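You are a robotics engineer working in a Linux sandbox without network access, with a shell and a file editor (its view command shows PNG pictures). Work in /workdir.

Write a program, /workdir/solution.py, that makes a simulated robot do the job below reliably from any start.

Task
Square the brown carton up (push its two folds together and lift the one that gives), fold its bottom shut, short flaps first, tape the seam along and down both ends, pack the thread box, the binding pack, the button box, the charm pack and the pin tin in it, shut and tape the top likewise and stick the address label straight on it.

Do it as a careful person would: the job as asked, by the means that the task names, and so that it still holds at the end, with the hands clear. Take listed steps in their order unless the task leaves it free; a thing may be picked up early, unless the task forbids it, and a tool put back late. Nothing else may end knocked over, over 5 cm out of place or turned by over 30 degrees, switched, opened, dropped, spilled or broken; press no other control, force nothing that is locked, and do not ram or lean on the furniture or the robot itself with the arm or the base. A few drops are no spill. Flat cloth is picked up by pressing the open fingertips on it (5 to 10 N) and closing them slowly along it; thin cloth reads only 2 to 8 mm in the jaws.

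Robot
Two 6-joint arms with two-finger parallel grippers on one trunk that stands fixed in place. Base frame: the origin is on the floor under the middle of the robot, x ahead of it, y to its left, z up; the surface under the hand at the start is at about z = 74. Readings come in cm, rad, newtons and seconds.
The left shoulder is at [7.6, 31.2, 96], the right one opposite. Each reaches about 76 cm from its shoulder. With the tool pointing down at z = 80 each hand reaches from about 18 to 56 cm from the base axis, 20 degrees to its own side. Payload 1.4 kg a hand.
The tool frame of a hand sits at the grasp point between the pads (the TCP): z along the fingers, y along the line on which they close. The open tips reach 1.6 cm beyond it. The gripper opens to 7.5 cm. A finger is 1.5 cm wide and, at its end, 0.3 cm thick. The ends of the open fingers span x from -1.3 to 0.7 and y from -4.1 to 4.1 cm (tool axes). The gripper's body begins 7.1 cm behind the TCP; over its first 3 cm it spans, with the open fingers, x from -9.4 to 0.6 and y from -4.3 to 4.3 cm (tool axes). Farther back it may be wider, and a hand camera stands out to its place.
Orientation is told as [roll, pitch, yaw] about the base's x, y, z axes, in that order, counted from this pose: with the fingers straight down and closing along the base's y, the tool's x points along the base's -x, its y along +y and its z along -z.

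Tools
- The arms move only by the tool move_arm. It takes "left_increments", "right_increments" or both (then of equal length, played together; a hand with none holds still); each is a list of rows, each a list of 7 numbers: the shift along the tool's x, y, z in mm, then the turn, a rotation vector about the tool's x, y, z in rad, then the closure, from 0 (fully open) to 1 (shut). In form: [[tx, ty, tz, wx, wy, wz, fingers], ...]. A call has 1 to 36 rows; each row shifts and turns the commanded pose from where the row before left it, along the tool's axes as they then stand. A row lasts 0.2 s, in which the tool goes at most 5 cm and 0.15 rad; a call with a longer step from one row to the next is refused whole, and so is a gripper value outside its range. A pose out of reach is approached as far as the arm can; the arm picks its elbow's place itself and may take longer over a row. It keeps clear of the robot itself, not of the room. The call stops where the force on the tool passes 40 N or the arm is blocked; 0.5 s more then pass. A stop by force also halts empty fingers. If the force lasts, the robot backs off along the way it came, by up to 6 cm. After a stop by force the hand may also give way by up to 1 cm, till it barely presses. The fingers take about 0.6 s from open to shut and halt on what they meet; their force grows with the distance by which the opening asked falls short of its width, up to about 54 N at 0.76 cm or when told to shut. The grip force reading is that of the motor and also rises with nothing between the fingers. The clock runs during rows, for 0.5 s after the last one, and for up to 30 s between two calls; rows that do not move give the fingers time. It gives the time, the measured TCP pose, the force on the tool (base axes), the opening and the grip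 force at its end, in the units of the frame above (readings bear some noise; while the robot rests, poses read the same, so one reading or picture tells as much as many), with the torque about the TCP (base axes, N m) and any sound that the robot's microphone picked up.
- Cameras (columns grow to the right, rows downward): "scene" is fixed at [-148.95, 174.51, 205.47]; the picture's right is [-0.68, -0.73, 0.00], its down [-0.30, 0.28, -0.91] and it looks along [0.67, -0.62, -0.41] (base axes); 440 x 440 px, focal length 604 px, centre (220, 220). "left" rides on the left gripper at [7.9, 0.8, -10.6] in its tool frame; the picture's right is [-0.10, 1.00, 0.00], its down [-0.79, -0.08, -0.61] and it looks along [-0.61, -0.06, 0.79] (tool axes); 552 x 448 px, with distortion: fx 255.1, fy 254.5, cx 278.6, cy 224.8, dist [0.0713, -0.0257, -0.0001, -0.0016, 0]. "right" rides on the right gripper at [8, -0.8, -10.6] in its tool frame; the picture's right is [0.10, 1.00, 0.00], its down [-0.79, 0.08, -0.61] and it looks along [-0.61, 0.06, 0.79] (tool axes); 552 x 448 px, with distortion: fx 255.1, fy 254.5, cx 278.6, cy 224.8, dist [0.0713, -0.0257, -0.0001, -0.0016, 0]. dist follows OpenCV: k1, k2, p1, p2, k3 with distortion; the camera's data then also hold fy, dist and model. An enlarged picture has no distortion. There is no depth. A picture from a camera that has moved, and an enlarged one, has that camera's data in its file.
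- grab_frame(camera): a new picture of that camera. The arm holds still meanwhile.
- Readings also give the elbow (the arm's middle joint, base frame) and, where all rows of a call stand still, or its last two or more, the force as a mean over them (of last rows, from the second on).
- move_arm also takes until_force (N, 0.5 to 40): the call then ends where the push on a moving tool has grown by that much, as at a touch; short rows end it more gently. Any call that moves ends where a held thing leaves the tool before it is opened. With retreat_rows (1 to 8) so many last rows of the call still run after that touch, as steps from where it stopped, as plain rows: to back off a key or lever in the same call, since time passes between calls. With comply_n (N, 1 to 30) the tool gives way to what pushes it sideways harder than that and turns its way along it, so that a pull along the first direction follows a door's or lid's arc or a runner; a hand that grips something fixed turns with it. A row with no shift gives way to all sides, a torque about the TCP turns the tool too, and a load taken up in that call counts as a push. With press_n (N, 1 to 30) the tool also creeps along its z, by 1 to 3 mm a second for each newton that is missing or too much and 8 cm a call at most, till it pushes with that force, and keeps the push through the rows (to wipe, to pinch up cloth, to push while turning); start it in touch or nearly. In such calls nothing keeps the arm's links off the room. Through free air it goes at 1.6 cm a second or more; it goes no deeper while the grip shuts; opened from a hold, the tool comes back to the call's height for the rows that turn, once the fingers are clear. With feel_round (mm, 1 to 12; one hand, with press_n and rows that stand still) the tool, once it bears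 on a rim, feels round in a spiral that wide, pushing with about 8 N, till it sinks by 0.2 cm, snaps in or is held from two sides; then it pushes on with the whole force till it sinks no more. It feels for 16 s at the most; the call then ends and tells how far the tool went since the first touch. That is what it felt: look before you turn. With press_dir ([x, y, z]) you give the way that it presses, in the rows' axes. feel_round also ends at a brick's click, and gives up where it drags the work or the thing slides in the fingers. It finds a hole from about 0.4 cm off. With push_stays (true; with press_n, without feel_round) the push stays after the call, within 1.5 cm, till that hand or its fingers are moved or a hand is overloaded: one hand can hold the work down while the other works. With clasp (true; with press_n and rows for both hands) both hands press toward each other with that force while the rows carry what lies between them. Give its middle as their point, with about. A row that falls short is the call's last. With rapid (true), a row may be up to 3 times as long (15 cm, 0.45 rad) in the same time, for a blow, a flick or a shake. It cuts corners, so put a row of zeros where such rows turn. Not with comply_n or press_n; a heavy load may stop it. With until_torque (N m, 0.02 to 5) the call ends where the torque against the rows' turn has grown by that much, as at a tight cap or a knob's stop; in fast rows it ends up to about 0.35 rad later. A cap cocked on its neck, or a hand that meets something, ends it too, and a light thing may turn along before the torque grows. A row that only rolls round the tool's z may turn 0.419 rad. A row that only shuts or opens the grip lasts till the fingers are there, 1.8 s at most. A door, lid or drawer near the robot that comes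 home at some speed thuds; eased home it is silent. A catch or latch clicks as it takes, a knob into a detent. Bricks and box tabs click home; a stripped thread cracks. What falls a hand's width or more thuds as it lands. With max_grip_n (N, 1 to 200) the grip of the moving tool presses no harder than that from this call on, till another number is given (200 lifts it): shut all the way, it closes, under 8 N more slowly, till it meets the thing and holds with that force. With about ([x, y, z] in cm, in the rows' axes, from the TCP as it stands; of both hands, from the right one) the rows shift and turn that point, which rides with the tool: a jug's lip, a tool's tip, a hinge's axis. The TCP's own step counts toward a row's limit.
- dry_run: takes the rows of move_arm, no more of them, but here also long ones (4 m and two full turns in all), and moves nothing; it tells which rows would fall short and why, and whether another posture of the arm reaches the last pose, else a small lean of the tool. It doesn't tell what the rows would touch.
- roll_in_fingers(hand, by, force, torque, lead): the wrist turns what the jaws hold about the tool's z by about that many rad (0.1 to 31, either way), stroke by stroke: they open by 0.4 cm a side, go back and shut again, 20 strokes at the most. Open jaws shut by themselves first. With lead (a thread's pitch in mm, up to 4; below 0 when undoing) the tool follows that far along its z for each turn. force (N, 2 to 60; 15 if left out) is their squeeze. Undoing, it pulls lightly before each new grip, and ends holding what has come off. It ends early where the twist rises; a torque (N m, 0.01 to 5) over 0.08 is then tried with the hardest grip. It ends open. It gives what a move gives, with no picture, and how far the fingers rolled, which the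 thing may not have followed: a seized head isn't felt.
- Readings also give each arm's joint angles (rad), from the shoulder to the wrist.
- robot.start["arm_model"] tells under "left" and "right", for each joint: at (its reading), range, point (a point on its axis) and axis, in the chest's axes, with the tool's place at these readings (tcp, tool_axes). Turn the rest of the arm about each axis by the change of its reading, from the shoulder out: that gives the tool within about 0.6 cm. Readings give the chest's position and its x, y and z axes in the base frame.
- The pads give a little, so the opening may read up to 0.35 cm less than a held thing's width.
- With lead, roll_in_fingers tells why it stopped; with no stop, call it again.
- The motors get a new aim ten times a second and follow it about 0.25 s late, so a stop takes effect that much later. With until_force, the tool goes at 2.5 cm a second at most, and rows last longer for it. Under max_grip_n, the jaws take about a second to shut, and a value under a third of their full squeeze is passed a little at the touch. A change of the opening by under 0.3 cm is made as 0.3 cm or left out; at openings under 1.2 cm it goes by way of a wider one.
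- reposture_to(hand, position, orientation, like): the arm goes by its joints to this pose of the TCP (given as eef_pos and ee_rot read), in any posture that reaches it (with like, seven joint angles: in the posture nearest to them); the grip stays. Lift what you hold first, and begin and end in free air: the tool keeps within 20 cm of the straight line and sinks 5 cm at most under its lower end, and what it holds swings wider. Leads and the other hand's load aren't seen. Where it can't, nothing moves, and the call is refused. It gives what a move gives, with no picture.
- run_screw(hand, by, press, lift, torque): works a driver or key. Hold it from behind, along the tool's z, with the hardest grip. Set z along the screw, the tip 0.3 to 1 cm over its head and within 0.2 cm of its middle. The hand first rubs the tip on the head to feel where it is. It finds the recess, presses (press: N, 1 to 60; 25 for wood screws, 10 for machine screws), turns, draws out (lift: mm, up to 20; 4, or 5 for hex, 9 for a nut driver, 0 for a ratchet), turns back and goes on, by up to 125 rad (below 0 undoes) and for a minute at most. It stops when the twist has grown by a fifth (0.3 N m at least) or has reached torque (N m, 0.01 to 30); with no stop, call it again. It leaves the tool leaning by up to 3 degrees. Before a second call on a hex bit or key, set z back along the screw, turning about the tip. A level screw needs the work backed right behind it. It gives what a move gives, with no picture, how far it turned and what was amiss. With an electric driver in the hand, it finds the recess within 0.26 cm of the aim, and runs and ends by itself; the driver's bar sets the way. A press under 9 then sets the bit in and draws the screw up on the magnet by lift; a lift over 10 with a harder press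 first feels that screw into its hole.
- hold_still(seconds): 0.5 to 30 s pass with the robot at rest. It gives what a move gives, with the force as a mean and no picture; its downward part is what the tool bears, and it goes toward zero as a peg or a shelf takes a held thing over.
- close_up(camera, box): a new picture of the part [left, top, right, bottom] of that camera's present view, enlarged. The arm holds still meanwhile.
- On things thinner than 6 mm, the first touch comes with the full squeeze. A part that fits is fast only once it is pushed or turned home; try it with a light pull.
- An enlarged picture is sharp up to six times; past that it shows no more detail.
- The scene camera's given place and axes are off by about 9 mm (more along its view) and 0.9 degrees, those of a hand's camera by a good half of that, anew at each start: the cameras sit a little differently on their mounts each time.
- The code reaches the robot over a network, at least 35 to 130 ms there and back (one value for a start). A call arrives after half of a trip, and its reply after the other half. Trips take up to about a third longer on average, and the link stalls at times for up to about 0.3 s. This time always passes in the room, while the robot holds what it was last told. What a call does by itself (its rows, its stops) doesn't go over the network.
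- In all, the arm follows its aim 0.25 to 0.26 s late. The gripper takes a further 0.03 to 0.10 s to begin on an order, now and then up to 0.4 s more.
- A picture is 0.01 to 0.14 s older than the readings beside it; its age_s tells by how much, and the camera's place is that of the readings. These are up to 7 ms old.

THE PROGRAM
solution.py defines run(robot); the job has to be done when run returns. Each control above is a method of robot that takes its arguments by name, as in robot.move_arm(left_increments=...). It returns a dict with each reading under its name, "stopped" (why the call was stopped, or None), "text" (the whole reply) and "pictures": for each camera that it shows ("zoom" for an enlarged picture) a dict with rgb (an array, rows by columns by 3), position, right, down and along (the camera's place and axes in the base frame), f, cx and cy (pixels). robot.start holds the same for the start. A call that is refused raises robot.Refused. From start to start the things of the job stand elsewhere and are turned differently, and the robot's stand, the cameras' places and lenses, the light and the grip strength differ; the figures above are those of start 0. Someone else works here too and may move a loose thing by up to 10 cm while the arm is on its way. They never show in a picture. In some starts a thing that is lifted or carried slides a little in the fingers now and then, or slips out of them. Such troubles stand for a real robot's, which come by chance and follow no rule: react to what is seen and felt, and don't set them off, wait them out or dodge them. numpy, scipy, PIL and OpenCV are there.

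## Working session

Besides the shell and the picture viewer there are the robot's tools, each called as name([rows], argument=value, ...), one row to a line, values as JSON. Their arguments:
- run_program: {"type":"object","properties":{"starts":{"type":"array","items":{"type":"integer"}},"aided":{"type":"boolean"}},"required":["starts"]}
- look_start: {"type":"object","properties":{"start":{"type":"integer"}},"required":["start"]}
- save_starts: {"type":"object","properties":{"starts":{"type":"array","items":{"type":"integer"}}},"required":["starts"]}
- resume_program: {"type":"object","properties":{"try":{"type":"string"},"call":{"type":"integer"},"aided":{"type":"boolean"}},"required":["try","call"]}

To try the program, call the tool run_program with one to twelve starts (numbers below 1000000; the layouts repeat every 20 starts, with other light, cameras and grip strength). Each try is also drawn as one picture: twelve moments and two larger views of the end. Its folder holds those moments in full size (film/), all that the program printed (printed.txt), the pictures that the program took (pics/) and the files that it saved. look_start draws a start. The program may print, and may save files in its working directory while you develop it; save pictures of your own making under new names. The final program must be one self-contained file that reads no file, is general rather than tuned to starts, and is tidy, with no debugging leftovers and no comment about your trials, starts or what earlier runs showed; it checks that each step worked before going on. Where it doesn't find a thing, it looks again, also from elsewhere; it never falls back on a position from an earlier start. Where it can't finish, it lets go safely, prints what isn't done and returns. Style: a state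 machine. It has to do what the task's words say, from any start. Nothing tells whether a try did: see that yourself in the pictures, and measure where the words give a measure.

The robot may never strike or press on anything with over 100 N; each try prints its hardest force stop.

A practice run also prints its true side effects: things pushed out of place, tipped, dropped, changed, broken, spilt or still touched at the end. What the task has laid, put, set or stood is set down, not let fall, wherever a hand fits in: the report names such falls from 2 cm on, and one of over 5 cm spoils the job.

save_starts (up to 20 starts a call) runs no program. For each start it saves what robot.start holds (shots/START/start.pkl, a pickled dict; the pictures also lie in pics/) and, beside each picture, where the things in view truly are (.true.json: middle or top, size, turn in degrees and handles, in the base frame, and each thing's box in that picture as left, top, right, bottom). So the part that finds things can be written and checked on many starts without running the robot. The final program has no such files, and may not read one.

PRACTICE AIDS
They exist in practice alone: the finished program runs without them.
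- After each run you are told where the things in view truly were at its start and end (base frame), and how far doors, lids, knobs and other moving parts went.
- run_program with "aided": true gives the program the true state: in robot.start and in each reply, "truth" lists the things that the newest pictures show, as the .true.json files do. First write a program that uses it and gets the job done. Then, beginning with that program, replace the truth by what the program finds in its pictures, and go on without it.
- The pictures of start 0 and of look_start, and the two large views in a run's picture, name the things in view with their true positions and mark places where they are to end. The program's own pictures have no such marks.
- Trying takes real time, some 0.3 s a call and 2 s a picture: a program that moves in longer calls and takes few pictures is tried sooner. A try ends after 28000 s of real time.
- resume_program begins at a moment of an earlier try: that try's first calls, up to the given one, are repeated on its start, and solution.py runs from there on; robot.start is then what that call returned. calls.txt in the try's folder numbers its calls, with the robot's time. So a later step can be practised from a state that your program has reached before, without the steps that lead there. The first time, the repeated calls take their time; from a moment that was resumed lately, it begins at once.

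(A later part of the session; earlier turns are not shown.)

run_program(starts=[0,1,2,3,4,6,7,12], aided=true)

```text
start 0: the program ran to its end; ended at 1079 s after 530 calls; force stops 0; side effects: kit gun is still touched; picture: runs/063_start0/film.png
truly, at the start (base frame, cm): thread box middle [58.1, 22.6, 76.1], turned -103.0 degrees; brown carton inside top [37.8, -9.6, 82.3], turned -92.0 degrees; binding pack middle [49.4, 24.6, 75.6], turned -103.0 degrees; button box middle [40.9, 27.7, 75.9], turned -103.0 degrees; charm pack middle [52.8, 12.8, 75.8], turned -103.0 degrees; pin tin middle [41.1, 15.8, 75.7], turned -103.0 degrees; address label middle [60.0, -30.3, 81.5], turned -102.0 degrees; red tape gun middle [44.8, -47.2, 76.9], turned 2.0 degrees; brown carton right bottom flap middle [33.0, -29.0, 74.5], turned to -0.0 degrees (shut 90.0, open 0.0); brown carton right wall middle [41.7, -29.3, 74.5], turned to 2.0 degrees (shut 90.0, open 0.0); brown carton back bottom flap middle [32.7, -25.5, 75.1], turned to 0.0 degrees (shut 90.0, open 0.0); brown carton back wall middle [41.8, -25.7, 75.1], turned to 178.0 degrees (shut 90.0, open 0.0); brown carton back top flap middle [51.0, -26.0, 75.1], turned to 0.0 degrees (shut 90.0, open 0.0); label feeder middle [62.6, -30.8, 77.7], turned -102.0 degrees; order board middle [48.4, 20.2, 74.3], turned -103.0 degrees
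truly, at the end (base frame, cm): brown carton middle [47.6, -1.5, 79.2], turned -34.0 degrees; pin tin middle [47.5, -15.2, 75.9], turned -50.0 degrees; address label middle [60.0, -30.3, 81.5], turned -102.0 degrees; brown carton front top flap middle [45.3, -4.9, 84.3], turned to 90.3 degrees (shut 90.0, open 0.0); red tape gun middle [28.2, 0.3, 97.1], turned -40.0 degrees; brown carton left top flap middle [36.8, -4.1, 83.9], turned to 90.0 degrees (shut 90.0, open 0.0); brown carton back top flap middle [40.9, -11.8, 84.3], turned to 90.2 degrees (shut 90.0, open 0.0); brown carton right top flap middle [49.4, -12.6, 83.9], turned to 90.0 degrees (shut 90.0, open 0.0); brown carton left wall middle [33.4, -1.9, 79.2], turned to 89.5 degrees (shut 90.0, open 0.0); brown carton right wall middle [52.8, -14.8, 79.2], turned to 89.5 degrees (shut 90.0, open 0.0); brown carton back wall middle [38.6, -15.2, 79.2], turned to 90.5 degrees (shut 90.0, open 0.0); brown carton right bottom flap middle [49.4, -12.6, 74.5], turned to 89.7 degrees (shut 90.0, open 0.0); order board middle [48.3, 20.2, 74.3], turned -103.0 degrees; carton leaflet middle [79.5, 1.0, 87.3], turned -88.0 degrees; label feeder middle [62.6, -30.8, 77.7], turned -102.0 degrees
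truly, parts that move: brown carton right bottom flap turns from 90 (shut) to 0 (open) degrees: -0 at the start, -0 to 152.1 on the way, 89.7 at the end; brown carton right wall turns from 90 (shut) to 0 (open) degrees: 2 at the start, 2 to 90.8 on the way, 89.5 at the end; brown carton back bottom flap turns from 90 (shut) to 0 (open) degrees: 0 at the start, -2.3 to 90.3 on the way, 90 at the end; brown carton back wall turns from 90 (shut) to 0 (open) degrees: 178 at the start, 45 to 178 on the way, 90.5 at the end; brown carton back top flap turns from 90 (shut) to 0 (open) degrees: 0 at the start, 0 to 90.3 on the way, 90.2 at the end; brown carton left bottom flap turns from 90 (shut) to 0 (open) degrees: 0 at the start, 0 to 154.8 on the way, 89.7 at the end; brown carton front bottom flap turns from 90 (shut) to 0 (open) degrees: 0 at the start, -1.7 to 90.4 on the way, 90.2 at the end; brown carton left wall turns from 90 (shut) to 0 (open) degrees: 2 at the start, 2 to 135 on the way, 89.5 at the end
Trouble in tape: the roller has left its way.
Not done: shut and tape its top; stick the label on; put the gun back

start 1: the program ran to its end; ended at 441 s after 226 calls; force stops 0; side effects: none; picture: runs/063_start1/film.png
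truly, at the start (base frame, cm): brown carton middle [37.0, -10.2, 74.2], turned -81.0 degrees; thread box middle [56.9, 26.5, 76.1], turned -91.0 degrees; brown carton inside top [32.6, -10.9, 82.3], turned -81.0 degrees; binding pack middle [47.9, 26.6, 75.6], turned -91.0 degrees; button box middle [38.9, 27.8, 75.9], turned -91.0 degrees; charm pack middle [53.7, 15.8, 75.8], turned -91.0 degrees; pin tin middle [41.7, 16.2, 75.7], turned -91.0 degrees; address label middle [62.3, -30.8, 81.5], turned -81.0 degrees; brown carton left bottom flap middle [27.8, -8.1, 74.8], turned to 0.0 degrees (shut 90.0, open 0.0); brown carton front bottom flap middle [28.0, -11.6, 74.2], turned to 0.0 degrees (shut 90.0, open 0.0); brown carton left wall middle [36.5, -6.8, 74.8], turned to 2.0 degrees (shut 90.0, open 0.0); brown carton left top flap middle [45.1, -5.5, 74.8], turned to 0.0 degrees (shut 90.0, open 0.0); brown carton back bottom flap middle [30.4, -27.4, 75.1], turned to 0.0 degrees (shut 90.0, open 0.0); brown carton front top flap middle [46.0, -8.9, 74.2], turned to 0.0 degrees (shut 90.0, open 0.0); brown carton back wall middle [39.4, -26.0, 75.1], turned to 178.0 degrees (shut 90.0, open 0.0); brown carton back top flap middle [48.4, -24.7, 75.1], turned to 0.0 degrees (shut 90.0, open 0.0)
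truly, at the end (base frame, cm): brown carton middle [39.1, -16.1, 87.1], turned -34.0 degrees; thread box middle [56.9, 26.5, 76.1], turned -91.0 degrees; brown carton inside top [43.7, -9.4, 91.6], turned -34.0 degrees; binding pack middle [47.9, 26.6, 75.6], turned -91.0 degrees; button box middle [38.9, 27.8, 75.9], turned -91.0 degrees; charm pack middle [53.7, 15.8, 75.8], turned -91.0 degrees; pin tin middle [41.7, 16.2, 75.7], turned -91.0 degrees; address label middle [62.3, -30.8, 81.5], turned -81.0 degrees; brown carton front bottom flap middle [39.0, -16.2, 96.3], turned to -1.3 degrees (shut 90.0, open 0.0); brown carton left bottom flap middle [37.6, -5.4, 91.6], turned to 93.2 degrees (shut 90.0, open 0.0); brown carton back bottom flap middle [48.8, -3.0, 96.3], turned to 0.3 degrees (shut 90.0, open 0.0); brown carton left wall middle [34.3, -2.9, 87.1], turned to 87.6 degrees (shut 90.0, open 0.0); brown carton right bottom flap middle [50.3, -13.8, 91.7], turned to 92.2 degrees (shut 90.0, open 0.0); brown carton back wall middle [48.9, -3.0, 87.1], turned to 92.4 degrees (shut 90.0, open 0.0); brown carton right wall middle [53.6, -16.2, 87.1], turned to 87.6 degrees (shut 90.0, open 0.0); brown carton left top flap middle [34.3, -2.9, 78.4], turned to 0.0 degrees (shut 90.0, open 0.0)
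truly, parts that move: brown carton left bottom flap turns from 90 (shut) to 0 (open) degrees: 0 at the start, 0 to 155.1 on the way, 93.2 at the end; brown carton front bottom flap turns from 90 (shut) to 0 (open) degrees: 0 at the start, -2 to 0.1 on the way, -1.3 at the end; brown carton left wall turns from 90 (shut) to 0 (open) degrees: 2 at the start, 2 to 135 on the way, 87.6 at the end; brown carton left top flap turns from 90 (shut) to 0 (open) degrees: 0 at the start, 0 to 0 on the way, 0 at the end; brown carton back bottom flap turns from 90 (shut) to 0 (open) degrees: 0 at the start, -2.8 to 0.5 on the way, 0.3 at the end; brown carton front top flap turns from 90 (shut) to 0 (open) degrees: 0 at the start, 0 to 3.2 on the way, 1.5 at the end; brown carton back wall turns from 90 (shut) to 0 (open) degrees: 178 at the start, 45 to 178 on the way, 92.4 at the end; brown carton back top flap turns from 90 (shut) to 0 (open) degrees: 0 at the start, 0 to 0.7 on the way, 0.6 at the end
Not done: shut and tape its bottom; pack it; shut and tape its top; stick the label on; put the gun back

start 2: the program ran to its end; ended at 1222 s after 580 calls; force stops 0; side effects: none; picture: runs/063_start2/film.png
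truly, at the start (base frame, cm): brown carton middle [41.9, -9.5, 74.2], turned -107.0 degrees; thread box middle [56.3, 24.6, 76.1], turned -89.0 degrees; brown carton inside top [37.6, -8.2, 82.3], turned -107.0 degrees; binding pack middle [47.3, 24.5, 75.6], turned -89.0 degrees; button box middle [38.3, 25.4, 75.9], turned -89.0 degrees; charm pack middle [53.4, 13.9, 75.8], turned -89.0 degrees; pin tin middle [41.4, 14.0, 75.7], turned -89.0 degrees; address label middle [62.1, -31.2, 81.5], turned -104.0 degrees; order board middle [47.4, 20.0, 74.3], turned -89.0 degrees; brown carton front bottom flap middle [33.2, -6.8, 74.2], turned to 0.0 degrees (shut 90.0, open 0.0); brown carton left bottom flap middle [34.6, -3.6, 74.8], turned to 0.0 degrees (shut 90.0, open 0.0); brown carton back bottom flap middle [28.5, -22.1, 75.1], turned to 0.0 degrees (shut 90.0, open 0.0); brown carton left wall middle [42.9, -6.2, 74.8], turned to 2.0 degrees (shut 90.0, open 0.0); brown carton back wall middle [37.2, -24.8, 75.1], turned to 178.0 degrees (shut 90.0, open 0.0); brown carton left top flap middle [51.3, -8.8, 74.8], turned to 0.0 degrees (shut 90.0, open 0.0); brown carton front top flap middle [50.6, -12.2, 74.2], turned to 0.0 degrees (shut 90.0, open 0.0)
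truly, at the end (base frame, cm): brown carton middle [43.5, 4.2, 79.2], turned -14.0 degrees; address label middle [40.5, -7.8, 84.5], turned -105.0 degrees; red tape gun middle [45.3, -47.2, 76.9], turned -1.0 degrees; order board middle [47.4, 20.0, 74.3], turned -89.0 degrees; brown carton back wall middle [39.6, -11.7, 79.2], turned to 90.4 degrees (shut 90.0, open 0.0); brown carton back top flap middle [40.6, -7.8, 84.3], turned to 90.3 degrees (shut 90.0, open 0.0); label feeder middle [64.6, -31.8, 77.7], turned -104.0 degrees
truly, parts that move: brown carton front bottom flap turns from 90 (shut) to 0 (open) degrees: 0 at the start, -1.7 to 90.3 on the way, 90 at the end; brown carton left bottom flap turns from 90 (shut) to 0 (open) degrees: 0 at the start, 0 to 152.7 on the way, 89.7 at the end; brown carton back bottom flap turns from 90 (shut) to 0 (open) degrees: 0 at the start, -2.1 to 90.4 on the way, 90 at the end; brown carton left wall turns from 90 (shut) to 0 (open) degrees: 2 at the start, 2 to 135 on the way, 89.6 at the end; brown carton back wall turns from 90 (shut) to 0 (open) degrees: 178 at the start, 45 to 178 on the way, 90.4 at the end; brown carton left top flap turns from 90 (shut) to 0 (open) degrees: 0 at the start, 0 to 137.9 on the way, 90 at the end; brown carton front top flap turns from 90 (shut) to 0 (open) degrees: 0 at the start, -2.2 to 90.3 on the way, 90.1 at the end; brown carton back top flap turns from 90 (shut) to 0 (open) degrees: 0 at the start, 0 to 90.3 on the way, 90.3 at the end

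start 3: the program ran to its end; ended at 412 s after 219 calls; force stops 0; side effects: kit gun is still touched; picture: runs/063_start3/film.png
truly, at the start (base frame, cm): brown carton middle [36.3, -10.1, 74.2], turned -96.0 degrees; thread box middle [57.3, 25.7, 76.1], turned -94.0 degrees; brown carton inside top [31.9, -9.6, 82.3], turned -96.0 degrees; binding pack middle [48.3, 26.4, 75.6], turned -94.0 degrees; button box middle [39.4, 28.1, 75.9], turned -94.0 degrees; charm pack middle [53.5, 15.3, 75.8], turned -94.0 degrees; pin tin middle [41.6, 16.4, 75.7], turned -94.0 degrees; address label middle [59.4, -30.1, 81.5], turned -114.0 degrees; brown carton front bottom flap middle [27.2, -9.1, 74.2], turned to 0.0 degrees (shut 90.0, open 0.0); brown carton left bottom flap middle [28.0, -5.7, 74.8], turned to 0.0 degrees (shut 90.0, open 0.0); brown carton left wall middle [36.7, -6.6, 74.8], turned to 2.0 degrees (shut 90.0, open 0.0); brown carton back bottom flap middle [25.5, -25.0, 75.1], turned to 0.0 degrees (shut 90.0, open 0.0); brown carton back wall middle [34.5, -26.0, 75.1], turned to 178.0 degrees (shut 90.0, open 0.0); brown carton left top flap middle [45.4, -7.6, 74.8], turned to 0.0 degrees (shut 90.0, open 0.0); brown carton front top flap middle [45.4, -11.1, 74.2], turned to 0.0 degrees (shut 90.0, open 0.0); brown carton back top flap middle [43.6, -27.0, 75.1], turned to 0.0 degrees (shut 90.0, open 0.0)
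truly, at the end (base frame, cm): brown carton middle [39.8, -18.2, 87.1], turned -30.0 degrees; thread box middle [57.3, 25.7, 76.1], turned -94.0 degrees; binding pack middle [48.3, 26.4, 75.6], turned -94.0 degrees; button box middle [39.4, 28.1, 75.9], turned -94.0 degrees; charm pack middle [53.5, 15.3, 75.8], turned -94.0 degrees; pin tin middle [41.6, 16.4, 75.7], turned -94.0 degrees; brown carton back bottom flap middle [46.4, -7.8, 92.2], turned to 90.3 degrees (shut 90.0, open 0.0); red tape gun middle [26.9, 0.9, 105.0], turned -30.0 degrees; brown carton left bottom flap middle [37.4, -7.6, 91.8], turned to 90.9 degrees (shut 90.0, open 0.0); brown carton back wall middle [48.5, -4.3, 87.1], turned to 92.4 degrees (shut 90.0, open 0.0); brown carton front bottom flap middle [41.8, -14.6, 92.2], turned to 90.3 degrees (shut 90.0, open 0.0); brown carton right bottom flap middle [50.8, -14.9, 91.8], turned to 90.0 degrees (shut 90.0, open 0.0); brown carton left wall middle [34.0, -5.4, 87.1], turned to 87.6 degrees (shut 90.0, open 0.0); brown carton right wall middle [54.3, -17.0, 87.1], turned to 87.6 degrees (shut 90.0, open 0.0); brown carton back top flap middle [48.5, -4.3, 78.0], turned to -0.3 degrees (shut 90.0, open 0.0); brown carton left top flap middle [34.0, -5.4, 78.4], turned to 0.0 degrees (shut 90.0, open 0.0)
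truly, parts that move: brown carton front bottom flap turns from 90 (shut) to 0 (open) degrees: 0 at the start, -2.1 to 90.3 on the way, 90.3 at the end; brown carton left bottom flap turns from 90 (shut) to 0 (open) degrees: 0 at the start, 0 to 151.9 on the way, 90.9 at the end; brown carton left wall turns from 90 (shut) to 0 (open) degrees: 2 at the start, 2 to 95.7 on the way, 87.6 at the end; brown carton back bottom flap turns from 90 (shut) to 0 (open) degrees: 0 at the start, -2.1 to 90.3 on the way, 90.3 at the end; brown carton back wall turns from 90 (shut) to 0 (open) degrees: 178 at the start, 45 to 178 on the way, 92.4 at the end; brown carton left top flap turns from 90 (shut) to 0 (open) degrees: 0 at the start, 0 to 0 on the way, 0 at the end; brown carton front top flap turns from 90 (shut) to 0 (open) degrees: 0 at the start, 0 to 4.1 on the way, 0.8 at the end; brown carton back top flap turns from 90 (shut) to 0 (open) degrees: 0 at the start, -0.3 to 3.4 on the way, -0.3 at the end
Trouble in tape: the roller has left its way.
Not done: shut and tape its bottom; pack it; shut and tape its top; stick the label on; put the gun back

start 4: the program ran to its end; ended at 1251 s after 595 calls; force stops 0; side effects: none; picture: runs/063_start4/film.png
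truly, at the start (base frame, cm): brown carton middle [37.5, -6.2, 74.2], turned -102.0 degrees; thread box middle [56.0, 25.0, 76.1], turned -90.0 degrees; brown carton inside top [33.2, -5.2, 82.3], turned -102.0 degrees; binding pack middle [47.0, 25.0, 75.6], turned -90.0 degrees; button box middle [38.0, 26.0, 75.9], turned -90.0 degrees; charm pack middle [53.0, 14.3, 75.8], turned -90.0 degrees; pin tin middle [41.0, 14.5, 75.7], turned -90.0 degrees; address label middle [58.2, -29.9, 81.5], turned -87.0 degrees; brown carton back bottom flap middle [25.3, -19.9, 75.1], turned to 0.0 degrees (shut 90.0, open 0.0); brown carton back wall middle [34.2, -21.8, 75.1], turned to 178.0 degrees (shut 90.0, open 0.0); brown carton front bottom flap middle [28.6, -4.3, 74.2], turned to 0.0 degrees (shut 90.0, open 0.0); brown carton left bottom flap middle [29.7, -0.9, 74.8], turned to 0.0 degrees (shut 90.0, open 0.0); brown carton left wall middle [38.2, -2.7, 74.8], turned to 2.0 degrees (shut 90.0, open 0.0); order board middle [47.0, 20.5, 74.3], turned -90.0 degrees; brown carton back top flap middle [43.2, -23.7, 75.1], turned to 0.0 degrees (shut 90.0, open 0.0); brown carton front top flap middle [46.5, -8.0, 74.2], turned to 0.0 degrees (shut 90.0, open 0.0)
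truly, at the end (base frame, cm): brown carton middle [43.9, 3.5, 79.2], turned -14.0 degrees; address label middle [41.1, -8.2, 84.5], turned -103.0 degrees; red tape gun middle [43.5, -46.8, 76.9], turned 8.0 degrees; order board middle [47.0, 20.5, 74.3], turned -90.0 degrees; brown carton back wall middle [40.5, -12.5, 79.2], turned to 91.8 degrees (shut 90.0, open 0.0); label feeder middle [60.8, -29.7, 77.7], turned -86.0 degrees; brown carton back top flap middle [41.5, -8.5, 84.3], turned to 90.3 degrees (shut 90.0, open 0.0)
truly, parts that move: brown carton back bottom flap turns from 90 (shut) to 0 (open) degrees: 0 at the start, -2.1 to 90.3 on the way, 90 at the end; brown carton back wall turns from 90 (shut) to 0 (open) degrees: 178 at the start, 45 to 178 on the way, 91.8 at the end; brown carton front bottom flap turns from 90 (shut) to 0 (open) degrees: 0 at the start, -1.5 to 90.3 on the way, 90 at the end; brown carton left bottom flap turns from 90 (shut) to 0 (open) degrees: 0 at the start, 0 to 152.3 on the way, 89.7 at the end; brown carton left wall turns from 90 (shut) to 0 (open) degrees: 2 at the start, 2 to 135 on the way, 88.2 at the end; brown carton back top flap turns from 90 (shut) to 0 (open) degrees: 0 at the start, 0 to 90.4 on the way, 90.3 at the end; brown carton front top flap turns from 90 (shut) to 0 (open) degrees: 0 at the start, -2.1 to 90.4 on the way, 90.2 at the end; brown carton right wall turns from 90 (shut) to 0 (open) degrees: 2 at the start, 2 to 90.7 on the way, 88.2 at the end
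Trouble in pack: the hand missed the charm pack.

start 6: the program ran to its end; ended at 958 s after 493 calls; force stops 0; side effects: kit gun is still touched; picture: runs/063_start6/film.png
truly, at the start (base frame, cm): brown carton middle [40.9, -4.7, 74.2], turned -93.0 degrees; thread box middle [56.0, 25.0, 76.1], turned -90.0 degrees; brown carton inside top [36.4, -4.5, 82.3], turned -93.0 degrees; binding pack middle [47.0, 25.0, 75.6], turned -90.0 degrees; button box middle [38.0, 26.0, 75.9], turned -90.0 degrees; charm pack middle [53.0, 14.3, 75.8], turned -90.0 degrees; pin tin middle [41.0, 14.5, 75.7], turned -90.0 degrees; address label middle [59.5, -32.8, 81.5], turned -83.0 degrees; brown carton back bottom flap middle [30.9, -20.2, 75.1], turned to 0.0 degrees (shut 90.0, open 0.0); brown carton front bottom flap middle [31.8, -4.2, 74.2], turned to 0.0 degrees (shut 90.0, open 0.0); brown carton right bottom flap middle [31.1, -23.7, 74.5], turned to -0.0 degrees (shut 90.0, open 0.0); brown carton back wall middle [40.0, -20.7, 75.1], turned to 178.0 degrees (shut 90.0, open 0.0); brown carton left bottom flap middle [32.4, -0.7, 74.8], turned to 0.0 degrees (shut 90.0, open 0.0); brown carton right wall middle [39.9, -24.2, 74.5], turned to 2.0 degrees (shut 90.0, open 0.0); brown carton left wall middle [41.1, -1.2, 74.8], turned to 2.0 degrees (shut 90.0, open 0.0); brown carton back top flap middle [49.2, -21.1, 75.1], turned to 0.0 degrees (shut 90.0, open 0.0)
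truly, at the end (base frame, cm): brown carton middle [48.5, -0.8, 79.2], turned -33.0 degrees; pin tin middle [48.2, -14.1, 75.9], turned -35.0 degrees; address label middle [59.5, -32.8, 81.5], turned -83.0 degrees; brown carton front top flap middle [46.3, -4.2, 84.3], turned to 90.3 degrees (shut 90.0, open 0.0); red tape gun middle [29.4, 0.8, 97.1], turned -40.0 degrees; brown carton left top flap middle [37.8, -3.6, 83.9], turned to 90.0 degrees (shut 90.0, open 0.0); brown carton right top flap middle [50.6, -11.8, 83.9], turned to 90.0 degrees (shut 90.0, open 0.0); brown carton back top flap middle [42.0, -11.2, 84.3], turned to 90.2 degrees (shut 90.0, open 0.0); brown carton left wall middle [34.3, -1.4, 79.2], turned to 89.5 degrees (shut 90.0, open 0.0); brown carton right wall middle [54.0, -14.0, 79.2], turned to 89.5 degrees (shut 90.0, open 0.0); brown carton back wall middle [39.8, -14.6, 79.2], turned to 90.5 degrees (shut 90.0, open 0.0); brown carton right bottom flap middle [50.6, -11.8, 74.5], turned to 89.7 degrees (shut 90.0, open 0.0); brown carton back bottom flap middle [42.0, -11.2, 74.2], turned to 90.0 degrees (shut 90.0, open 0.0); order board middle [47.0, 20.5, 74.3], turned -90.0 degrees; carton leaflet middle [81.1, -0.8, 87.3], turned -91.0 degrees; label feeder middle [62.0, -32.5, 77.7], turned -83.0 degrees
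truly, parts that move: brown carton back bottom flap turns from 90 (shut) to 0 (open) degrees: 0 at the start, -3.2 to 90.4 on the way, 90 at the end; brown carton front bottom flap turns from 90 (shut) to 0 (open) degrees: 0 at the start, -1.5 to 90.3 on the way, 90 at the end; brown carton right bottom flap turns from 90 (shut) to 0 (open) degrees: -0 at the start, -0 to 158.3 on the way, 89.7 at the end; brown carton back wall turns from 90 (shut) to 0 (open) degrees: 178 at the start, 45 to 178 on the way, 90.5 at the end; brown carton left bottom flap turns from 90 (shut) to 0 (open) degrees: 0 at the start, 0 to 152 on the way, 89.7 at the end; brown carton right wall turns from 90 (shut) to 0 (open) degrees: 2 at the start, 2 to 135 on the way, 89.5 at the end; brown carton left wall turns from 90 (shut) to 0 (open) degrees: 2 at the start, 2 to 94.8 on the way, 89.5 at the end; brown carton back top flap turns from 90 (shut) to 0 (open) degrees: 0 at the start, 0 to 90.3 on the way, 90.2 at the end
Trouble in tape: the roller has left its way.
Not done: shut and tape its top; stick the label on; put the gun back

start 7: the program ran to its end; ended at 1228 s after 591 calls; force stops 0; side effects: none; picture: runs/063_start7/film.png
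truly, at the start (base frame, cm): thread box middle [54.3, 25.2, 76.1], turned -80.0 degrees; brown carton inside top [33.4, -8.6, 82.3], turned -95.0 degrees; binding pack middle [45.4, 23.7, 75.6], turned -80.0 degrees; button box middle [36.4, 23.2, 75.9], turned -80.0 degrees; charm pack middle [53.1, 14.2, 75.8], turned -80.0 degrees; pin tin middle [41.3, 12.4, 75.7], turned -80.0 degrees; address label middle [59.5, -30.1, 81.5], turned -82.0 degrees; red tape gun middle [44.8, -47.3, 76.9], turned -4.0 degrees; brown carton right bottom flap middle [27.5, -27.6, 74.5], turned to -0.0 degrees (shut 90.0, open 0.0); brown carton right wall middle [36.3, -28.4, 74.5], turned to 2.0 degrees (shut 90.0, open 0.0); brown carton back bottom flap middle [27.4, -24.1, 75.1], turned to 0.0 degrees (shut 90.0, open 0.0); brown carton back wall middle [36.5, -24.8, 75.1], turned to 178.0 degrees (shut 90.0, open 0.0); brown carton right top flap middle [45.0, -29.1, 74.5], turned to -0.0 degrees (shut 90.0, open 0.0); brown carton back top flap middle [45.6, -25.6, 75.1], turned to 0.0 degrees (shut 90.0, open 0.0); order board middle [46.2, 19.3, 74.3], turned -80.0 degrees
truly, at the end (base frame, cm): brown carton middle [44.6, 4.0, 79.2], turned -11.0 degrees; address label middle [42.2, -7.7, 84.5], turned -101.0 degrees; red tape gun middle [44.9, -47.5, 76.9], turned -4.0 degrees; order board middle [46.1, 19.3, 74.3], turned -80.0 degrees; label feeder middle [62.0, -29.8, 77.7], turned -82.0 degrees; brown carton back wall middle [41.5, -12.1, 79.2], turned to 90.5 degrees (shut 90.0, open 0.0); brown carton back top flap middle [42.3, -8.1, 84.3], turned to 90.3 degrees (shut 90.0, open 0.0)
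truly, parts that move: brown carton right bottom flap turns from 90 (shut) to 0 (open) degrees: -0 at the start, -0 to 155.6 on the way, 89.7 at the end; brown carton right wall turns from 90 (shut) to 0 (open) degrees: 2 at the start, 2 to 135 on the way, 89.5 at the end; brown carton back bottom flap turns from 90 (shut) to 0 (open) degrees: 0 at the start, -3.3 to 90.4 on the way, 90 at the end; brown carton back wall turns from 90 (shut) to 0 (open) degrees: 178 at the start, 45 to 178 on the way, 90.5 at the end; brown carton right top flap turns from 90 (shut) to 0 (open) degrees: -0 at the start, -1.4 to 143.5 on the way, 90 at the end; brown carton back top flap turns from 90 (shut) to 0 (open) degrees: 0 at the start, 0 to 90.3 on the way, 90.3 at the end; brown carton front bottom flap turns from 90 (shut) to 0 (open) degrees: 0 at the start, -1.5 to 90.3 on the way, 90.1 at the end; brown carton front top flap turns from 90 (shut) to 0 (open) degrees: 0 at the start, -2.1 to 90.3 on the way, 90.1 at the end

start 12: the program ran to its end; ended at 1246 s after 572 calls; force stops 0; side effects: none; picture: runs/063_start12/film.png
truly, at the start (base frame, cm): thread box middle [56.0, 25.0, 76.1], turned -90.0 degrees; brown carton inside top [35.0, -8.5, 82.3], turned -90.0 degrees; binding pack middle [47.0, 25.0, 75.6], turned -90.0 degrees; button box middle [38.0, 26.0, 75.9], turned -90.0 degrees; charm pack middle [53.0, 14.3, 75.8], turned -90.0 degrees; pin tin middle [41.0, 14.5, 75.7], turned -90.0 degrees; address label middle [59.9, -31.0, 81.5], turned -90.0 degrees; brown carton left bottom flap middle [30.8, -5.0, 74.8], turned to 0.0 degrees (shut 90.0, open 0.0); brown carton front bottom flap middle [30.4, -8.5, 74.2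], turned to 0.0 degrees (shut 90.0, open 0.0); brown carton left wall middle [39.5, -5.0, 74.8], turned to 2.0 degrees (shut 90.0, open 0.0); brown carton back bottom flap middle [30.4, -24.5, 75.1], turned to 0.0 degrees (shut 90.0, open 0.0); brown carton back wall middle [39.5, -24.5, 75.1], turned to 178.0 degrees (shut 90.0, open 0.0); brown carton left top flap middle [48.2, -5.0, 74.8], turned to 0.0 degrees (shut 90.0, open 0.0); brown carton front top flap middle [48.6, -8.5, 74.2], turned to 0.0 degrees (shut 90.0, open 0.0); brown carton right bottom flap middle [30.8, -28.0, 74.5], turned to -0.0 degrees (shut 90.0, open 0.0); brown carton right wall middle [39.5, -28.0, 74.5], turned to 2.0 degrees (shut 90.0, open 0.0)
truly, at the end (base frame, cm): brown carton middle [44.6, 3.6, 79.2], turned -14.0 degrees; address label middle [41.6, -8.0, 84.5], turned -104.0 degrees; red tape gun middle [44.9, -47.1, 76.9], turned -1.0 degrees; order board middle [47.0, 20.5, 74.3], turned -90.0 degrees; brown carton back wall middle [40.7, -12.3, 79.2], turned to 90.5 degrees (shut 90.0, open 0.0); label feeder middle [62.5, -31.0, 77.7], turned -90.0 degrees; brown carton back top flap middle [41.7, -8.3, 84.3], turned to 90.2 degrees (shut 90.0, open 0.0)
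truly, parts that move: brown carton left bottom flap turns from 90 (shut) to 0 (open) degrees: 0 at the start, 0 to 152.1 on the way, 89.7 at the end; brown carton front bottom flap turns from 90 (shut) to 0 (open) degrees: 0 at the start, -2 to 90.3 on the way, 90 at the end; brown carton left wall turns from 90 (shut) to 0 (open) degrees: 2 at the start, 2 to 95.2 on the way, 89.5 at the end; brown carton back bottom flap turns from 90 (shut) to 0 (open) degrees: 0 at the start, -3.2 to 90.4 on the way, 90 at the end; brown carton back wall turns from 90 (shut) to 0 (open) degrees: 178 at the start, 45 to 178 on the way, 90.5 at the end; brown carton left top flap turns from 90 (shut) to 0 (open) degrees: 0 at the start, 0 to 137.9 on the way, 89.9 at the end; brown carton front top flap turns from 90 (shut) to 0 (open) degrees: 0 at the start, -2.1 to 90.3 on the way, 90.1 at the end; brown carton right bottom flap turns from 90 (shut) to 0 (open) degrees: -0 at the start, -0 to 153.5 on the way, 89.7 at the end
```

```bash
cd /workdir; for s in 0 3 6; do echo == $s; grep -B9 -A1 'PRINT Trouble' runs/063_start$s/log.txt | cut -c1-170; done; echo == 1; tail -22 runs/063_start1/log.txt | cut -c1-170
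```

```text
== 0
519    ! heard: rip, rip
519 roll (4.5 6.65 59) (5.15 -0.1 5.97) (0.39 -1.06 -1.29) 2.16
520 roll (7.5 6.65 51) (8 -0.05 6.02) (-0.04 -1.56 -1.78) 2.16
521    ! heard: rip, rip
521 roll (10 6.65 45) (10.41 -0.13 6.07) (-0.14 -1.48 -1.75) 2.16
525 roll (10.6 6.65 45) (11.06 0.03 5.81) (-0.88 -1.82 -1.79) 2.16
526 roll (13.55 6.45 43) (13.74 -0.23 5.88) (1.29 1.72 1.32) 2.16
527 roll (13.55 4.65 41) (13.54 -0.12 4.76) (1.46 1.99 1.42) 2.16
528 roll (13.05 3.45 40) (8.13 2.22 5.67) (-3.64 -3.47 -3.28) 2.16
528 PRINT Trouble in tape: the roller has left its way.
528 STATE 3 0 recover 1
== 3
207    ! heard: rip, rip
207 roll (10 6.65 45) (10.46 -0.05 6.28) (-0.33 -1.42 -1.44) 2.18
211 roll (10.6 6.65 45) (11 0 6.07) (-0.73 -1.35 -1.18) 2.18
212 roll (13.55 6.45 43) (13.73 -0.07 6.22) (-0.26 -0.59 -0.54) 2.18
213 roll (13.55 4.65 41) (13.76 -0.17 4.83) (-0.73 -1 -0.97) 2.18
214 roll (13.05 3.45 40) (12.83 -0.56 5.19) (-1.97 -2.21 -4.2) 2.18
215 roll (13.05 3.45 40) (12.82 -0.82 5.17) (-2.34 -2.45 -4.95) 2.18
216 roll (13.05 3.45 40) (12.81 -0.83 5.19) (-2.36 -2.36 -4.98) 2.18
217 roll (13.05 1.25 40) (11.89 -1.83 5.67) (-2.48 -2.42 -4.89) 2.18
217 PRINT Trouble in tape: the roller has left its way.
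217 STATE 1 5 recover 1
== 6
481 roll (1.5 6.65 68) (2.06 -0.11 6.28) (1.01 -0.2 -0.29) 2.17
482    ! heard: rip, rip
482 roll (4.5 6.65 59) (4.73 -0.16 6.31) (1.2 0.54 0.31) 2.17
483 roll (7.5 6.65 51) (7.71 -0.02 6.33) (1.02 0.31 0.1) 2.17
484 roll (10 6.65 45) (10.15 -0.09 6.32) (1.17 0.65 0.36) 2.17
488 roll (10.6 6.65 45) (10.81 -0.04 6.2) (0.42 0.17 0.05) 2.17
489 roll (13.55 6.45 43) (13.71 -0.09 6.16) (1.27 1.65 1.31) 2.17
490 roll (13.55 4.65 41) (13.65 -0.33 4.87) (1.61 2.34 1.59) 2.17
491 roll (13.05 3.45 40) (8.13 2.32 5.95) (-3.58 -3.57 -3.23) 2.17
491 PRINT Trouble in tape: the roller has left its way.
491 STATE 3 0 recover 1
== 1
137 STATE 1 5 inspect 3
143 carton stands (42.37 -9.65 146.6) sh 2 fl (92 12 -1 -1) un (0 0 0 0) q (261 0.87) | err (0.06 0.15 -0.43) sh -0 (-1 -80 0 1) res 0.10
143 STATE 1 5 move_carton 1
143 shift left 3 (45.44 -1.81 98.2) (0.47 -0.32 -0.82)
151 STATE 1 5 inspect 4
156 carton stands (42.97 -9.43 145.2) sh 2 fl (92 15 -1 0) un (0 0 0 0) q (258 0.88) | err (0.07 0.12 -0.34) sh -0 (-1 -77 0 1) res 0.10
156 STATE 1 5 fold_short 3
172 STATE 1 5 inspect 5
178 carton stands (42.4 -9.66 146.7) sh 2 fl (92 15 -1 0) un (0 0 0 0) q (255 0.88) | err (0.07 0.12 -0.37) sh -0 (-1 -77 0 1) res 0.11
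178 STATE 1 5 move_carton 2
178 shift left 3 (45.47 -1.91 98.2) (0.48 -0.31 -0.82)
186 STATE 1 5 inspect 6
191 carton stands (43.01 -9.29 145.1) sh 2 fl (93 15 -1 0) un (0 0 0 0) q (259 0.88) | err (0.07 0.09 -0.32) sh -0 (-0 -77 0 1) res 0.10
191 STATE 1 5 fold_short 4
207 STATE 1 5 inspect 7
213 carton stands (42.29 -9.59 146.5) sh 2 fl (93 12 -2 1) un (0 0 0 0) q (261 0.87) | err (0.06 0.12 -0.44) sh -0 (-1 -80 -0 1) res 0.10
213 STATE 1 5 move_carton 3
213 shift left 3 (45.29 -1.85 98.2) (0.48 -0.31 -0.82)
221 STATE 1 5 inspect 8
226 carton stands (43.18 -9.37 145.3) sh 2 fl (93 16 -1 2) un (0 0 0 0) q (266 0.88) | err (0.08 0.12 -0.21) sh 0 (-1 -76 0 1) res 0.10
226 STATE 1 5 fold_short 5
226 PRINT Not done: shut and tape its bottom; pack it; shut and tape its top; stick the label on; put the gun back
```

```bash
cd /workdir && for s in 0 2 3 4 6 7 12; do echo == $s; grep -E 'roll \((-7 |10.6|13.55 4.65|13.05 3.45|13.05 -1)|held gun|cut|snap|shut' runs/063_start$s/log.txt | sed 's/red tape gun//; s/roll //; s/heard: //' | cut -c1-110 | awk '{$NF="";print}' | paste -sd'|' | sed 's/|[0-9]* /|/g' | cut -c1-1500; done
```

```text
== 0
35 held gunup off (0.03 -0.17 0.05) tilt 0 yaw -0.55 |held gundown off (0.24 0.04 0.07) tilt 0 yaw 0.13 |held gunup off (-0.19 0.12 0) tilt 0 yaw -0.14 |shut (0.61 -0.62 |(-7 6.65 88) (-7.75 -0.19 6.14) (1.04 -0.8 -0.16) |(-7 6.65 88) (-7.45 -0.16 6.14) (1.2 -0.41 0.11) |(10 6.65 45) (10.53 -0.08 6.13) (-0.42 -1.98 -1.96) |(10.6 6.65 45) (11.14 0.04 5.83) (-0.98 -1.98 -1.73) |(13.55 4.65 41) (13.62 -0.23 4.87) (0.31 0.37 -0.07) |(13.05 3.45 40) (12.63 -0.57 5.13) (-2 -2.45 -4.38) |(13.05 3.45 40) (12.66 -0.92 5.12) (-2.17 -2.44 -5.03) |(13.05 3.45 40) (12.63 -0.92 5.17) (-2.15 -2.29 -5.11) |(13.05 -1.05 40) (12.56 0.57 -1.71) (-2.83 -3.69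 -3.79) |! |cut |held gundown off (-0.06 0.19 0.05) tilt 1 yaw -0.17 |held gunup off (-0.26 0.14 0.03) tilt 1 yaw -0.37 |shut (1.02 -0.42 |! snap, |(-7 6.65 88) (-8.23 0.05 6.08) (0.8 -0 -0.39) |(-7 6.65 88) (-7.84 0.02 6.08) (1.17 -0.25 -0.35) |(-7 6.65 88) (-7.22 -0.12 6.09) (1.24 0.1 -0.1) |(10 6.65 45) (10.41 -0.13 6.07) (-0.14 -1.48 -1.75) |(10.6 6.65 45) (11.06 0.03 5.81) (-0.88 -1.82 -1.79) |(13.55 4.65 41) (13.54 -0.12 4.76) (1.46 1.99 1.42) |(13.05 3.45 40) (8.13 2.22 5.67) (-3.64 -3.47 -3.28) |PRINT Not done: shut and tape its top; stick the label on; put the gun 
== 2
35 held gunup off (0.29 0.13 0.01) tilt 0 yaw -0.40 |held gundown off (0.32 -0.02 -0.01) tilt 0 yaw 0.00 |held gunup off (0.19 -0.19 0.1) tilt 1 yaw 0.13 |shut (0.62 -0.34 |(-7 6.65 88) (-7.85 -0.27 6.55) (1.18 -0.43 0.26) |(-7 6.65 88) (-7.34 -0.15 6.54) (1.3 -0.08 0.49) |(10 6.65 45) (9.98 0.04 6.76) (0.88 0.47 0.11) |(10.6 6.65 45) (10.86 0.11 6.35) (-0.23 -0.66 -0.6) |(13.55 4.65 41) (13.63 -0.23 4.84) (0.19 0.22 -0.11) |(13.05 3.45 40) (12.73 0.26 3.39) (-0.92 -1.22 -2.28) |(13.05 -1.05 40) (12.74 0.13 -1.13) (-2.13 -2.85 -3.33) |! |cut |held gundown off (0.41 -0.2 0.04) tilt 0 yaw -1.06 |held gunup off (0.21 -0.24 -0.03) tilt 1 yaw -0.84 |shut (0.91 -0.15 |! snap, |(-7 6.65 88) (-7.7 -0.22 6.42) (1.05 0 0.24) |(-7 6.65 88) (-7.39 -0.09 6.43) (1.21 0.21 0.45) |(10 6.65 45) (10.07 -0.09 6.71) (0.81 0.33 -0.14) |(10.6 6.65 45) (10.92 0.04 6.33) (-0.3 -0.73 -0.82) |(13.55 4.65 41) (13.8 -0.36 4.98) (-0.1 0.03 -0.39) |(13.05 3.45 40) (13.01 -0.1 3.63) (-0.21 -0.23 -1.84) |! snap, |(13.05 -1.05 40) (13.05 -0.02 -1.16) (0.23 0.3 -1.32) |! |cut |held gundown off (0.21 -0.23 0.08) tilt 0 yaw -0.90 |held gunup off (0.28 -0.08 -0.29) tilt 1 yaw -0.66 |held gundown off (0.39 -0.13 -0.15) tilt 1 yaw -0.43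 
== 3
35 held gunup off (0.13 0.01 -0.03) tilt 0 yaw -0.05 |held gundown off (0.11 -0.06 0) tilt 0 yaw -0.09 |held gunup off (0.2 0.01 -0.22) tilt 1 yaw -0.29 |shut (0.58 -0.41 |(-7 6.65 88) (-7.83 -0.25 6.47) (1.05 0.84 0.84) |(-7 6.65 88) (-7.29 -0.02 6.46) (1.18 0.88 0.93) |(10 6.65 45) (10.46 -0.05 6.28) (-0.33 -1.42 -1.44) |(10.6 6.65 45) (11 0 6.07) (-0.73 -1.35 -1.18) |(13.55 4.65 41) (13.76 -0.17 4.83) (-0.73 -1 -0.97) |(13.05 3.45 40) (12.83 -0.56 5.19) (-1.97 -2.21 -4.2) |(13.05 3.45 40) (12.82 -0.82 5.17) (-2.34 -2.45 -4.95) |(13.05 3.45 40) (12.81 -0.83 5.19) (-2.36 -2.36 -4.98) |PRINT Not done: shut and tape its bottom; pack it; shut and tape its top; stick the label on; put the 
== 4
35 held gunup off (0.07 -0.13 0.06) tilt 0 yaw -0.50 |held gundown off (0.12 -0.05 0.06) tilt 0 yaw 0.28 |held gunup off (-0.02 -0.07 -0.01) tilt 1 yaw -0.26 |shut (0.54 -0.53 |(-7 6.65 88) (-7.47 0.05 6.32) (1.15 -0.39 0.28) |(10 6.65 45) (10.36 -0.09 6.18) (-0.62 -2.06 -1.74) |(10.6 6.65 45) (10.81 -0.05 6.1) (-0.45 -1.13 -0.94) |(13.55 4.65 41) (13.82 -0.09 4.77) (-0.59 -0.94 -0.56) |(13.05 3.45 40) (12.69 0.75 3.09) (-2.44 -3.25 -3.18) |(13.05 -1.05 40) (12.67 0.04 -0.86) (-3.02 -4.01 -3.29) |! |cut |held gundown off (0.15 -0.06 0.11) tilt 0 yaw -0.11 |held gunup off (0.2 -0.08 -0.12) tilt 1 yaw -0.44 |shut (0.7 -0.43 |! snap, |(-7 6.65 88) (-7.17 0.21 6.38) (1.18 -0.16 1.01) |(10 6.65 45) (10.32 -0.12 6.24) (-0.13 -1.24 -1.36) |(10.6 6.65 45) (10.84 0.09 6.19) (-1.04 -1.9 -1.6) |(13.55 4.65 41) (13.68 -0.22 4.62) (0.75 0.81 0.48) |(13.05 3.45 40) (13.25 0.42 2.74) (-1.15 -1.44 -2.17) |! snap, |(13.05 -1.05 40) (13.25 0.03 -1.35) (-0.34 -0.51 -1.15) |! |cut |held gundown off (0.28 0.01 -0.12) tilt 0 yaw 0.04 |held gunup off (0.18 -0.04 -0.19) tilt 0 yaw -0.04 |held gundown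 off (0.24 -0.15 -0.19) tilt 0 yaw -0.40 
== 6
35 held gunup off (0.1 -0.19 -0.09) tilt 0 yaw -0.27 |held gundown off (0.11 -0.03 -0.09) tilt 0 yaw 0.14 |held gunup off (0.19 -0.02 -0.24) tilt 1 yaw -0.13 |shut (0.62 -0.01 |(-7 6.65 88) (-7.74 -0 6.57) (1.23 0.5 0.49) |(-7 6.65 88) (-7.33 -0.02 6.55) (1.37 0.48 0.54) |(10 6.65 45) (10.07 -0.02 6.46) (0.81 0.39 0.03) |(10.6 6.65 45) (10.84 0.04 6.27) (0.04 -0.31 -0.33) |(13.55 4.65 41) (13.6 -0.27 4.9) (0.91 1.3 0.71) |(13.05 3.45 40) (12.93 0.21 3.14) (-0.47 -0.7 -1.81) |(13.05 -1.05 40) (13.01 0.11 -1.3) (-0.59 -0.96 -1.71) |! |cut |held gundown off (0.17 -0.02 -0.17) tilt 1 yaw -0.23 |held gunup off (0.13 -0.02 -0.42) tilt 0 yaw -0.05 |shut (0.78 -0.28 |! snap, |(-7 6.65 88) (-7.39 0.11 6.41) (1.23 0.15 0.12) |(10 6.65 45) (10.15 -0.09 6.32) (1.17 0.65 0.36) |(10.6 6.65 45) (10.81 -0.04 6.2) (0.42 0.17 0.05) |(13.55 4.65 41) (13.65 -0.33 4.87) (1.61 2.34 1.59) |(13.05 3.45 40) (8.13 2.32 5.95) (-3.58 -3.57 -3.23) |PRINT Not done: shut and tape its top; stick the label on; put the gun 
== 7
35 held gunup off (0.17 -0.11 -0.1) tilt 0 yaw 0.12 |held gundown off (0.28 0.01 -0.13) tilt 0 yaw 0.24 |held gunup off (0.12 -0.17 -0.1) tilt 1 yaw -0.13 |shut (0.48 -0.3 |(-7 6.65 88) (-7.51 0.12 6.48) (1.1 -0.7 0.2) |(-7 6.65 88) (-7.27 0.11 6.46) (1.25 -1.1 0.07) |(10 6.65 45) (10.41 -0.1 6.38) (0.38 -0.66 -0.71) |(10.6 6.65 45) (10.96 0.05 6.3) (-0.3 -1.06 -0.84) |(13.55 4.65 41) (13.62 -0.15 4.74) (0.32 0.28 0.12) |(13.05 3.45 40) (12.78 0.55 3.06) (-1.54 -2.44 -2.88) |(13.05 -1.05 40) (12.82 0.17 -1.46) (-2.52 -4.07 -3.62) |! |cut |held gundown off (0.23 -0.1 -0.03) tilt 0 yaw -0.24 |held gunup off (0.23 -0.13 -0.14) tilt 0 yaw 0.11 |shut (0.69 -0.54 |! snap, |(-7 6.65 88) (-7.39 -0.14 6.41) (1.15 -1.03 0.37) |(10 6.65 45) (10.74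 -0.24 6.35) (0.17 -1.28 -1.38) |(10.6 6.65 45) (11.07 0.07 6.28) (-0.92 -2.24 -1.9) |(13.55 4.65 41) (13.73 -0.14 4.8) (-0.63 -1.32 -0.99) |(13.05 3.45 40) (13.12 0.71 2.88) (-2.47 -3.74 -3.99) |! snap, |(13.05 -1.05 40) (13.17 0 -1.22) (-2.26 -3.48 -3.31) |! |cut |held gundown off (0.23 -0.14 -0.13) tilt 0 yaw -0.24 |held gunup off (0.16 -0.14 -0.1) tilt 1 yaw 0.12 |held gundown off (0.31 -0.25 -0.09) tilt 0 yaw -0.08 
== 12
35 held gunup off (0.16 -0.17 0) tilt 0 yaw -0.36 |held gundown off (0.07 0.05 0.05) tilt 0 yaw 0.12 |held gunup off (0.11 0 -0.12) tilt 1 yaw 0.01 |shut (0.49 -0.37 |(-7 6.65 88) (-7.38 0.12 6.42) (1.15 -0.31 0.34) |(10 6.65 45) (10.64 -0.15 6.22) (0.02 -1.18 -1.13) |(10.6 6.65 45) (10.94 -0.04 6.19) (-0.3 -0.9 -0.78) |(13.55 4.65 41) (13.68 -0.09 4.85) (-0.54 -0.96 -0.89) |(13.05 3.45 40) (12.86 0.42 3.21) (-1.31 -1.82 -2.47) |(13.05 -1.05 40) (12.84 0.11 -1.11) (-2.44 -3.43 -3.38) |! |cut |held gundown off (0.22 0.13 -0.17) tilt 1 yaw -0.14 |held gunup off (0.06 0.05 -0.34) tilt 1 yaw -0.21 |shut (0.6 -0.48 |! snap, |(-7 6.65 88) (-7.03 0.14 6.47) (1.05 -0.67 0.38) |(10 6.65 45) (10.61 -0.24 6.25) (-0.31 -1.89 -1.94) |(10.6 6.65 45) (11.04 -0.12 6.21) (-0.38 -1.05 -1.08) |(13.55 4.65 41) (13.71 -0.33 4.74) (0.53 0.54 0.15) |(13.05 3.45 40) (13.19 0.27 3.02) (-0.68 -0.91 -1.92) |! snap, |(13.05 -1.05 40) (13.18 0.06 -1.22) (-0.58 -0.83 -1.65) |! rip, |cut |held gundown off (0.31 0.09 -0.34) tilt 0 yaw 0.14 |held gunup off (-0.02 0.02 -0.18) tilt 1 yaw -0.48 |held gundown off (0.04 -0.11 -0.21) tilt 0 yaw -0.12 
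```

```bash
cd /workdir && awk '/STATE 3 0 tape/,/STATE 4/' runs/063_start12/log.txt | cut -c1-100 | grep -vE 'find|held' | head -40; cat runs/063_start12/calls.txt | sed -n '455,470p' | cut -c1-150; ls runs/063_start12/cp | sort -n | tr '\n' ' '
```

```text
434 STATE 3 0 tape 1
440 gun 2.19
444 shut (0.6 -0.48 0.35)
448    ! heard: snap, rip
448 roll (-13.05 0.95 96) (-12.25 -0.14 1.36) (-0.05 0.17 1.31) 2.20
449 roll (-13.05 2.95 96) (-12.25 -0.13 3.19) (-0.09 0.4 1.25) 2.20
450 roll (-13.05 4.25 96) (-12.25 -0.11 4.43) (-0.13 0.61 1.21) 2.20
451 roll (-13.05 4.55 96) (-12.43 0.08 4.9) (-0.12 0.22 0.86) 2.19
452 roll (-13.05 6.65 95) (-13.26 0.03 6.68) (0.02 -0.01 0.4) 2.19
453 roll (-9.8 6.65 92) (-9.94 -0.06 6.92) (0.03 -0.21 0.04) 2.19
454 roll (-9 6.65 90) (-9.84 -0.04 6.42) (0.4 -0.06 0.31) 2.19
455 roll (-9 6.65 90) (-9.78 -0.01 6.43) (0.75 -0.02 0.54) 2.19
456 roll (-9 6.65 90) (-9.64 0.05 6.44) (1.03 -0.18 0.63) 2.19
457 roll (-7 6.65 88) (-7.03 0.14 6.47) (1.05 -0.67 0.38) 2.19
458 roll (-4.5 6.65 84) (-4.24 0.13 6.42) (0.97 -1.16 0.03) 2.19
463 roll (-1.5 6.65 76) (-0.67 0.09 6.38) (0.98 -0.67 -0.63) 2.19
464 roll (1.5 6.65 68) (2.2 0.08 6.33) (0.49 -1.64 -1.51) 2.19
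465    ! heard: rip, rip
465 roll (4.5 6.65 59) (4.98 -0.03 6.29) (0.13 -2.09 -1.94) 2.19
466 roll (7.5 6.65 51) (8.51 -0.23 6.26) (-0.33 -2.29 -2.19) 2.19
467 roll (10 6.65 45) (10.61 -0.24 6.25) (-0.31 -1.89 -1.94) 2.19
471 roll (10.6 6.65 45) (11.04 -0.12 6.21) (-0.38 -1.05 -1.08) 2.19
472 roll (13.55 6.45 43) (13.7 0.11 6.09) (-0.04 -0.52 -0.45) 2.19
473 roll (13.55 4.65 41) (13.71 -0.33 4.74) (0.53 0.54 0.15) 2.19
474 roll (13.05 3.45 40) (13.19 0.27 3.02) (-0.68 -0.91 -1.92) 2.19
475 roll (13.05 1.25 40) (13.14 0.1 0.93) (-0.6 -0.84 -1.73) 2.19
476    ! heard: snap, rip
476 roll (13.05 -1.05 40) (13.18 0.06 -1.22) (-0.58 -0.83 -1.65) 2.19
478    ! heard: rip, snap
478 cut 52
489 STATE 4 0 inspect 1
455 922.2 s move_arm
456 923.1 s move_arm
457 924.5 s move_arm
458 926.4 s move_arm
459 930.0 s move_arm
460 931.5 s move_arm
461 935.1 s move_arm
462 938.6 s move_arm
463 940.9 s move_arm
464 943.1 s move_arm
465 945.4 s move_arm
466 947.4 s move_arm
467 949.3 s move_arm
468 952.1 s move_arm
469 953.4 s move_arm
470 957.4 s move_arm
27.pkl 41.pkl 46.pkl 58.pkl 64.pkl 74.pkl 79.pkl 95.pkl 101.pkl 110.pkl 115.pkl 153.pkl 159.pkl 213.pkl 219.pkl 228.pkl 234.pkl 245.pkl 250.pkl 270.pkl 291.pkl 309.pkl 327.pkl 346.pkl 351.pkl 360.pkl 365.pkl 381.pkl 388.pkl 428.pkl 434.pkl 489.pkl 495.pkl 508.pkl 514.pkl 549.pkl 555.pkl 
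```

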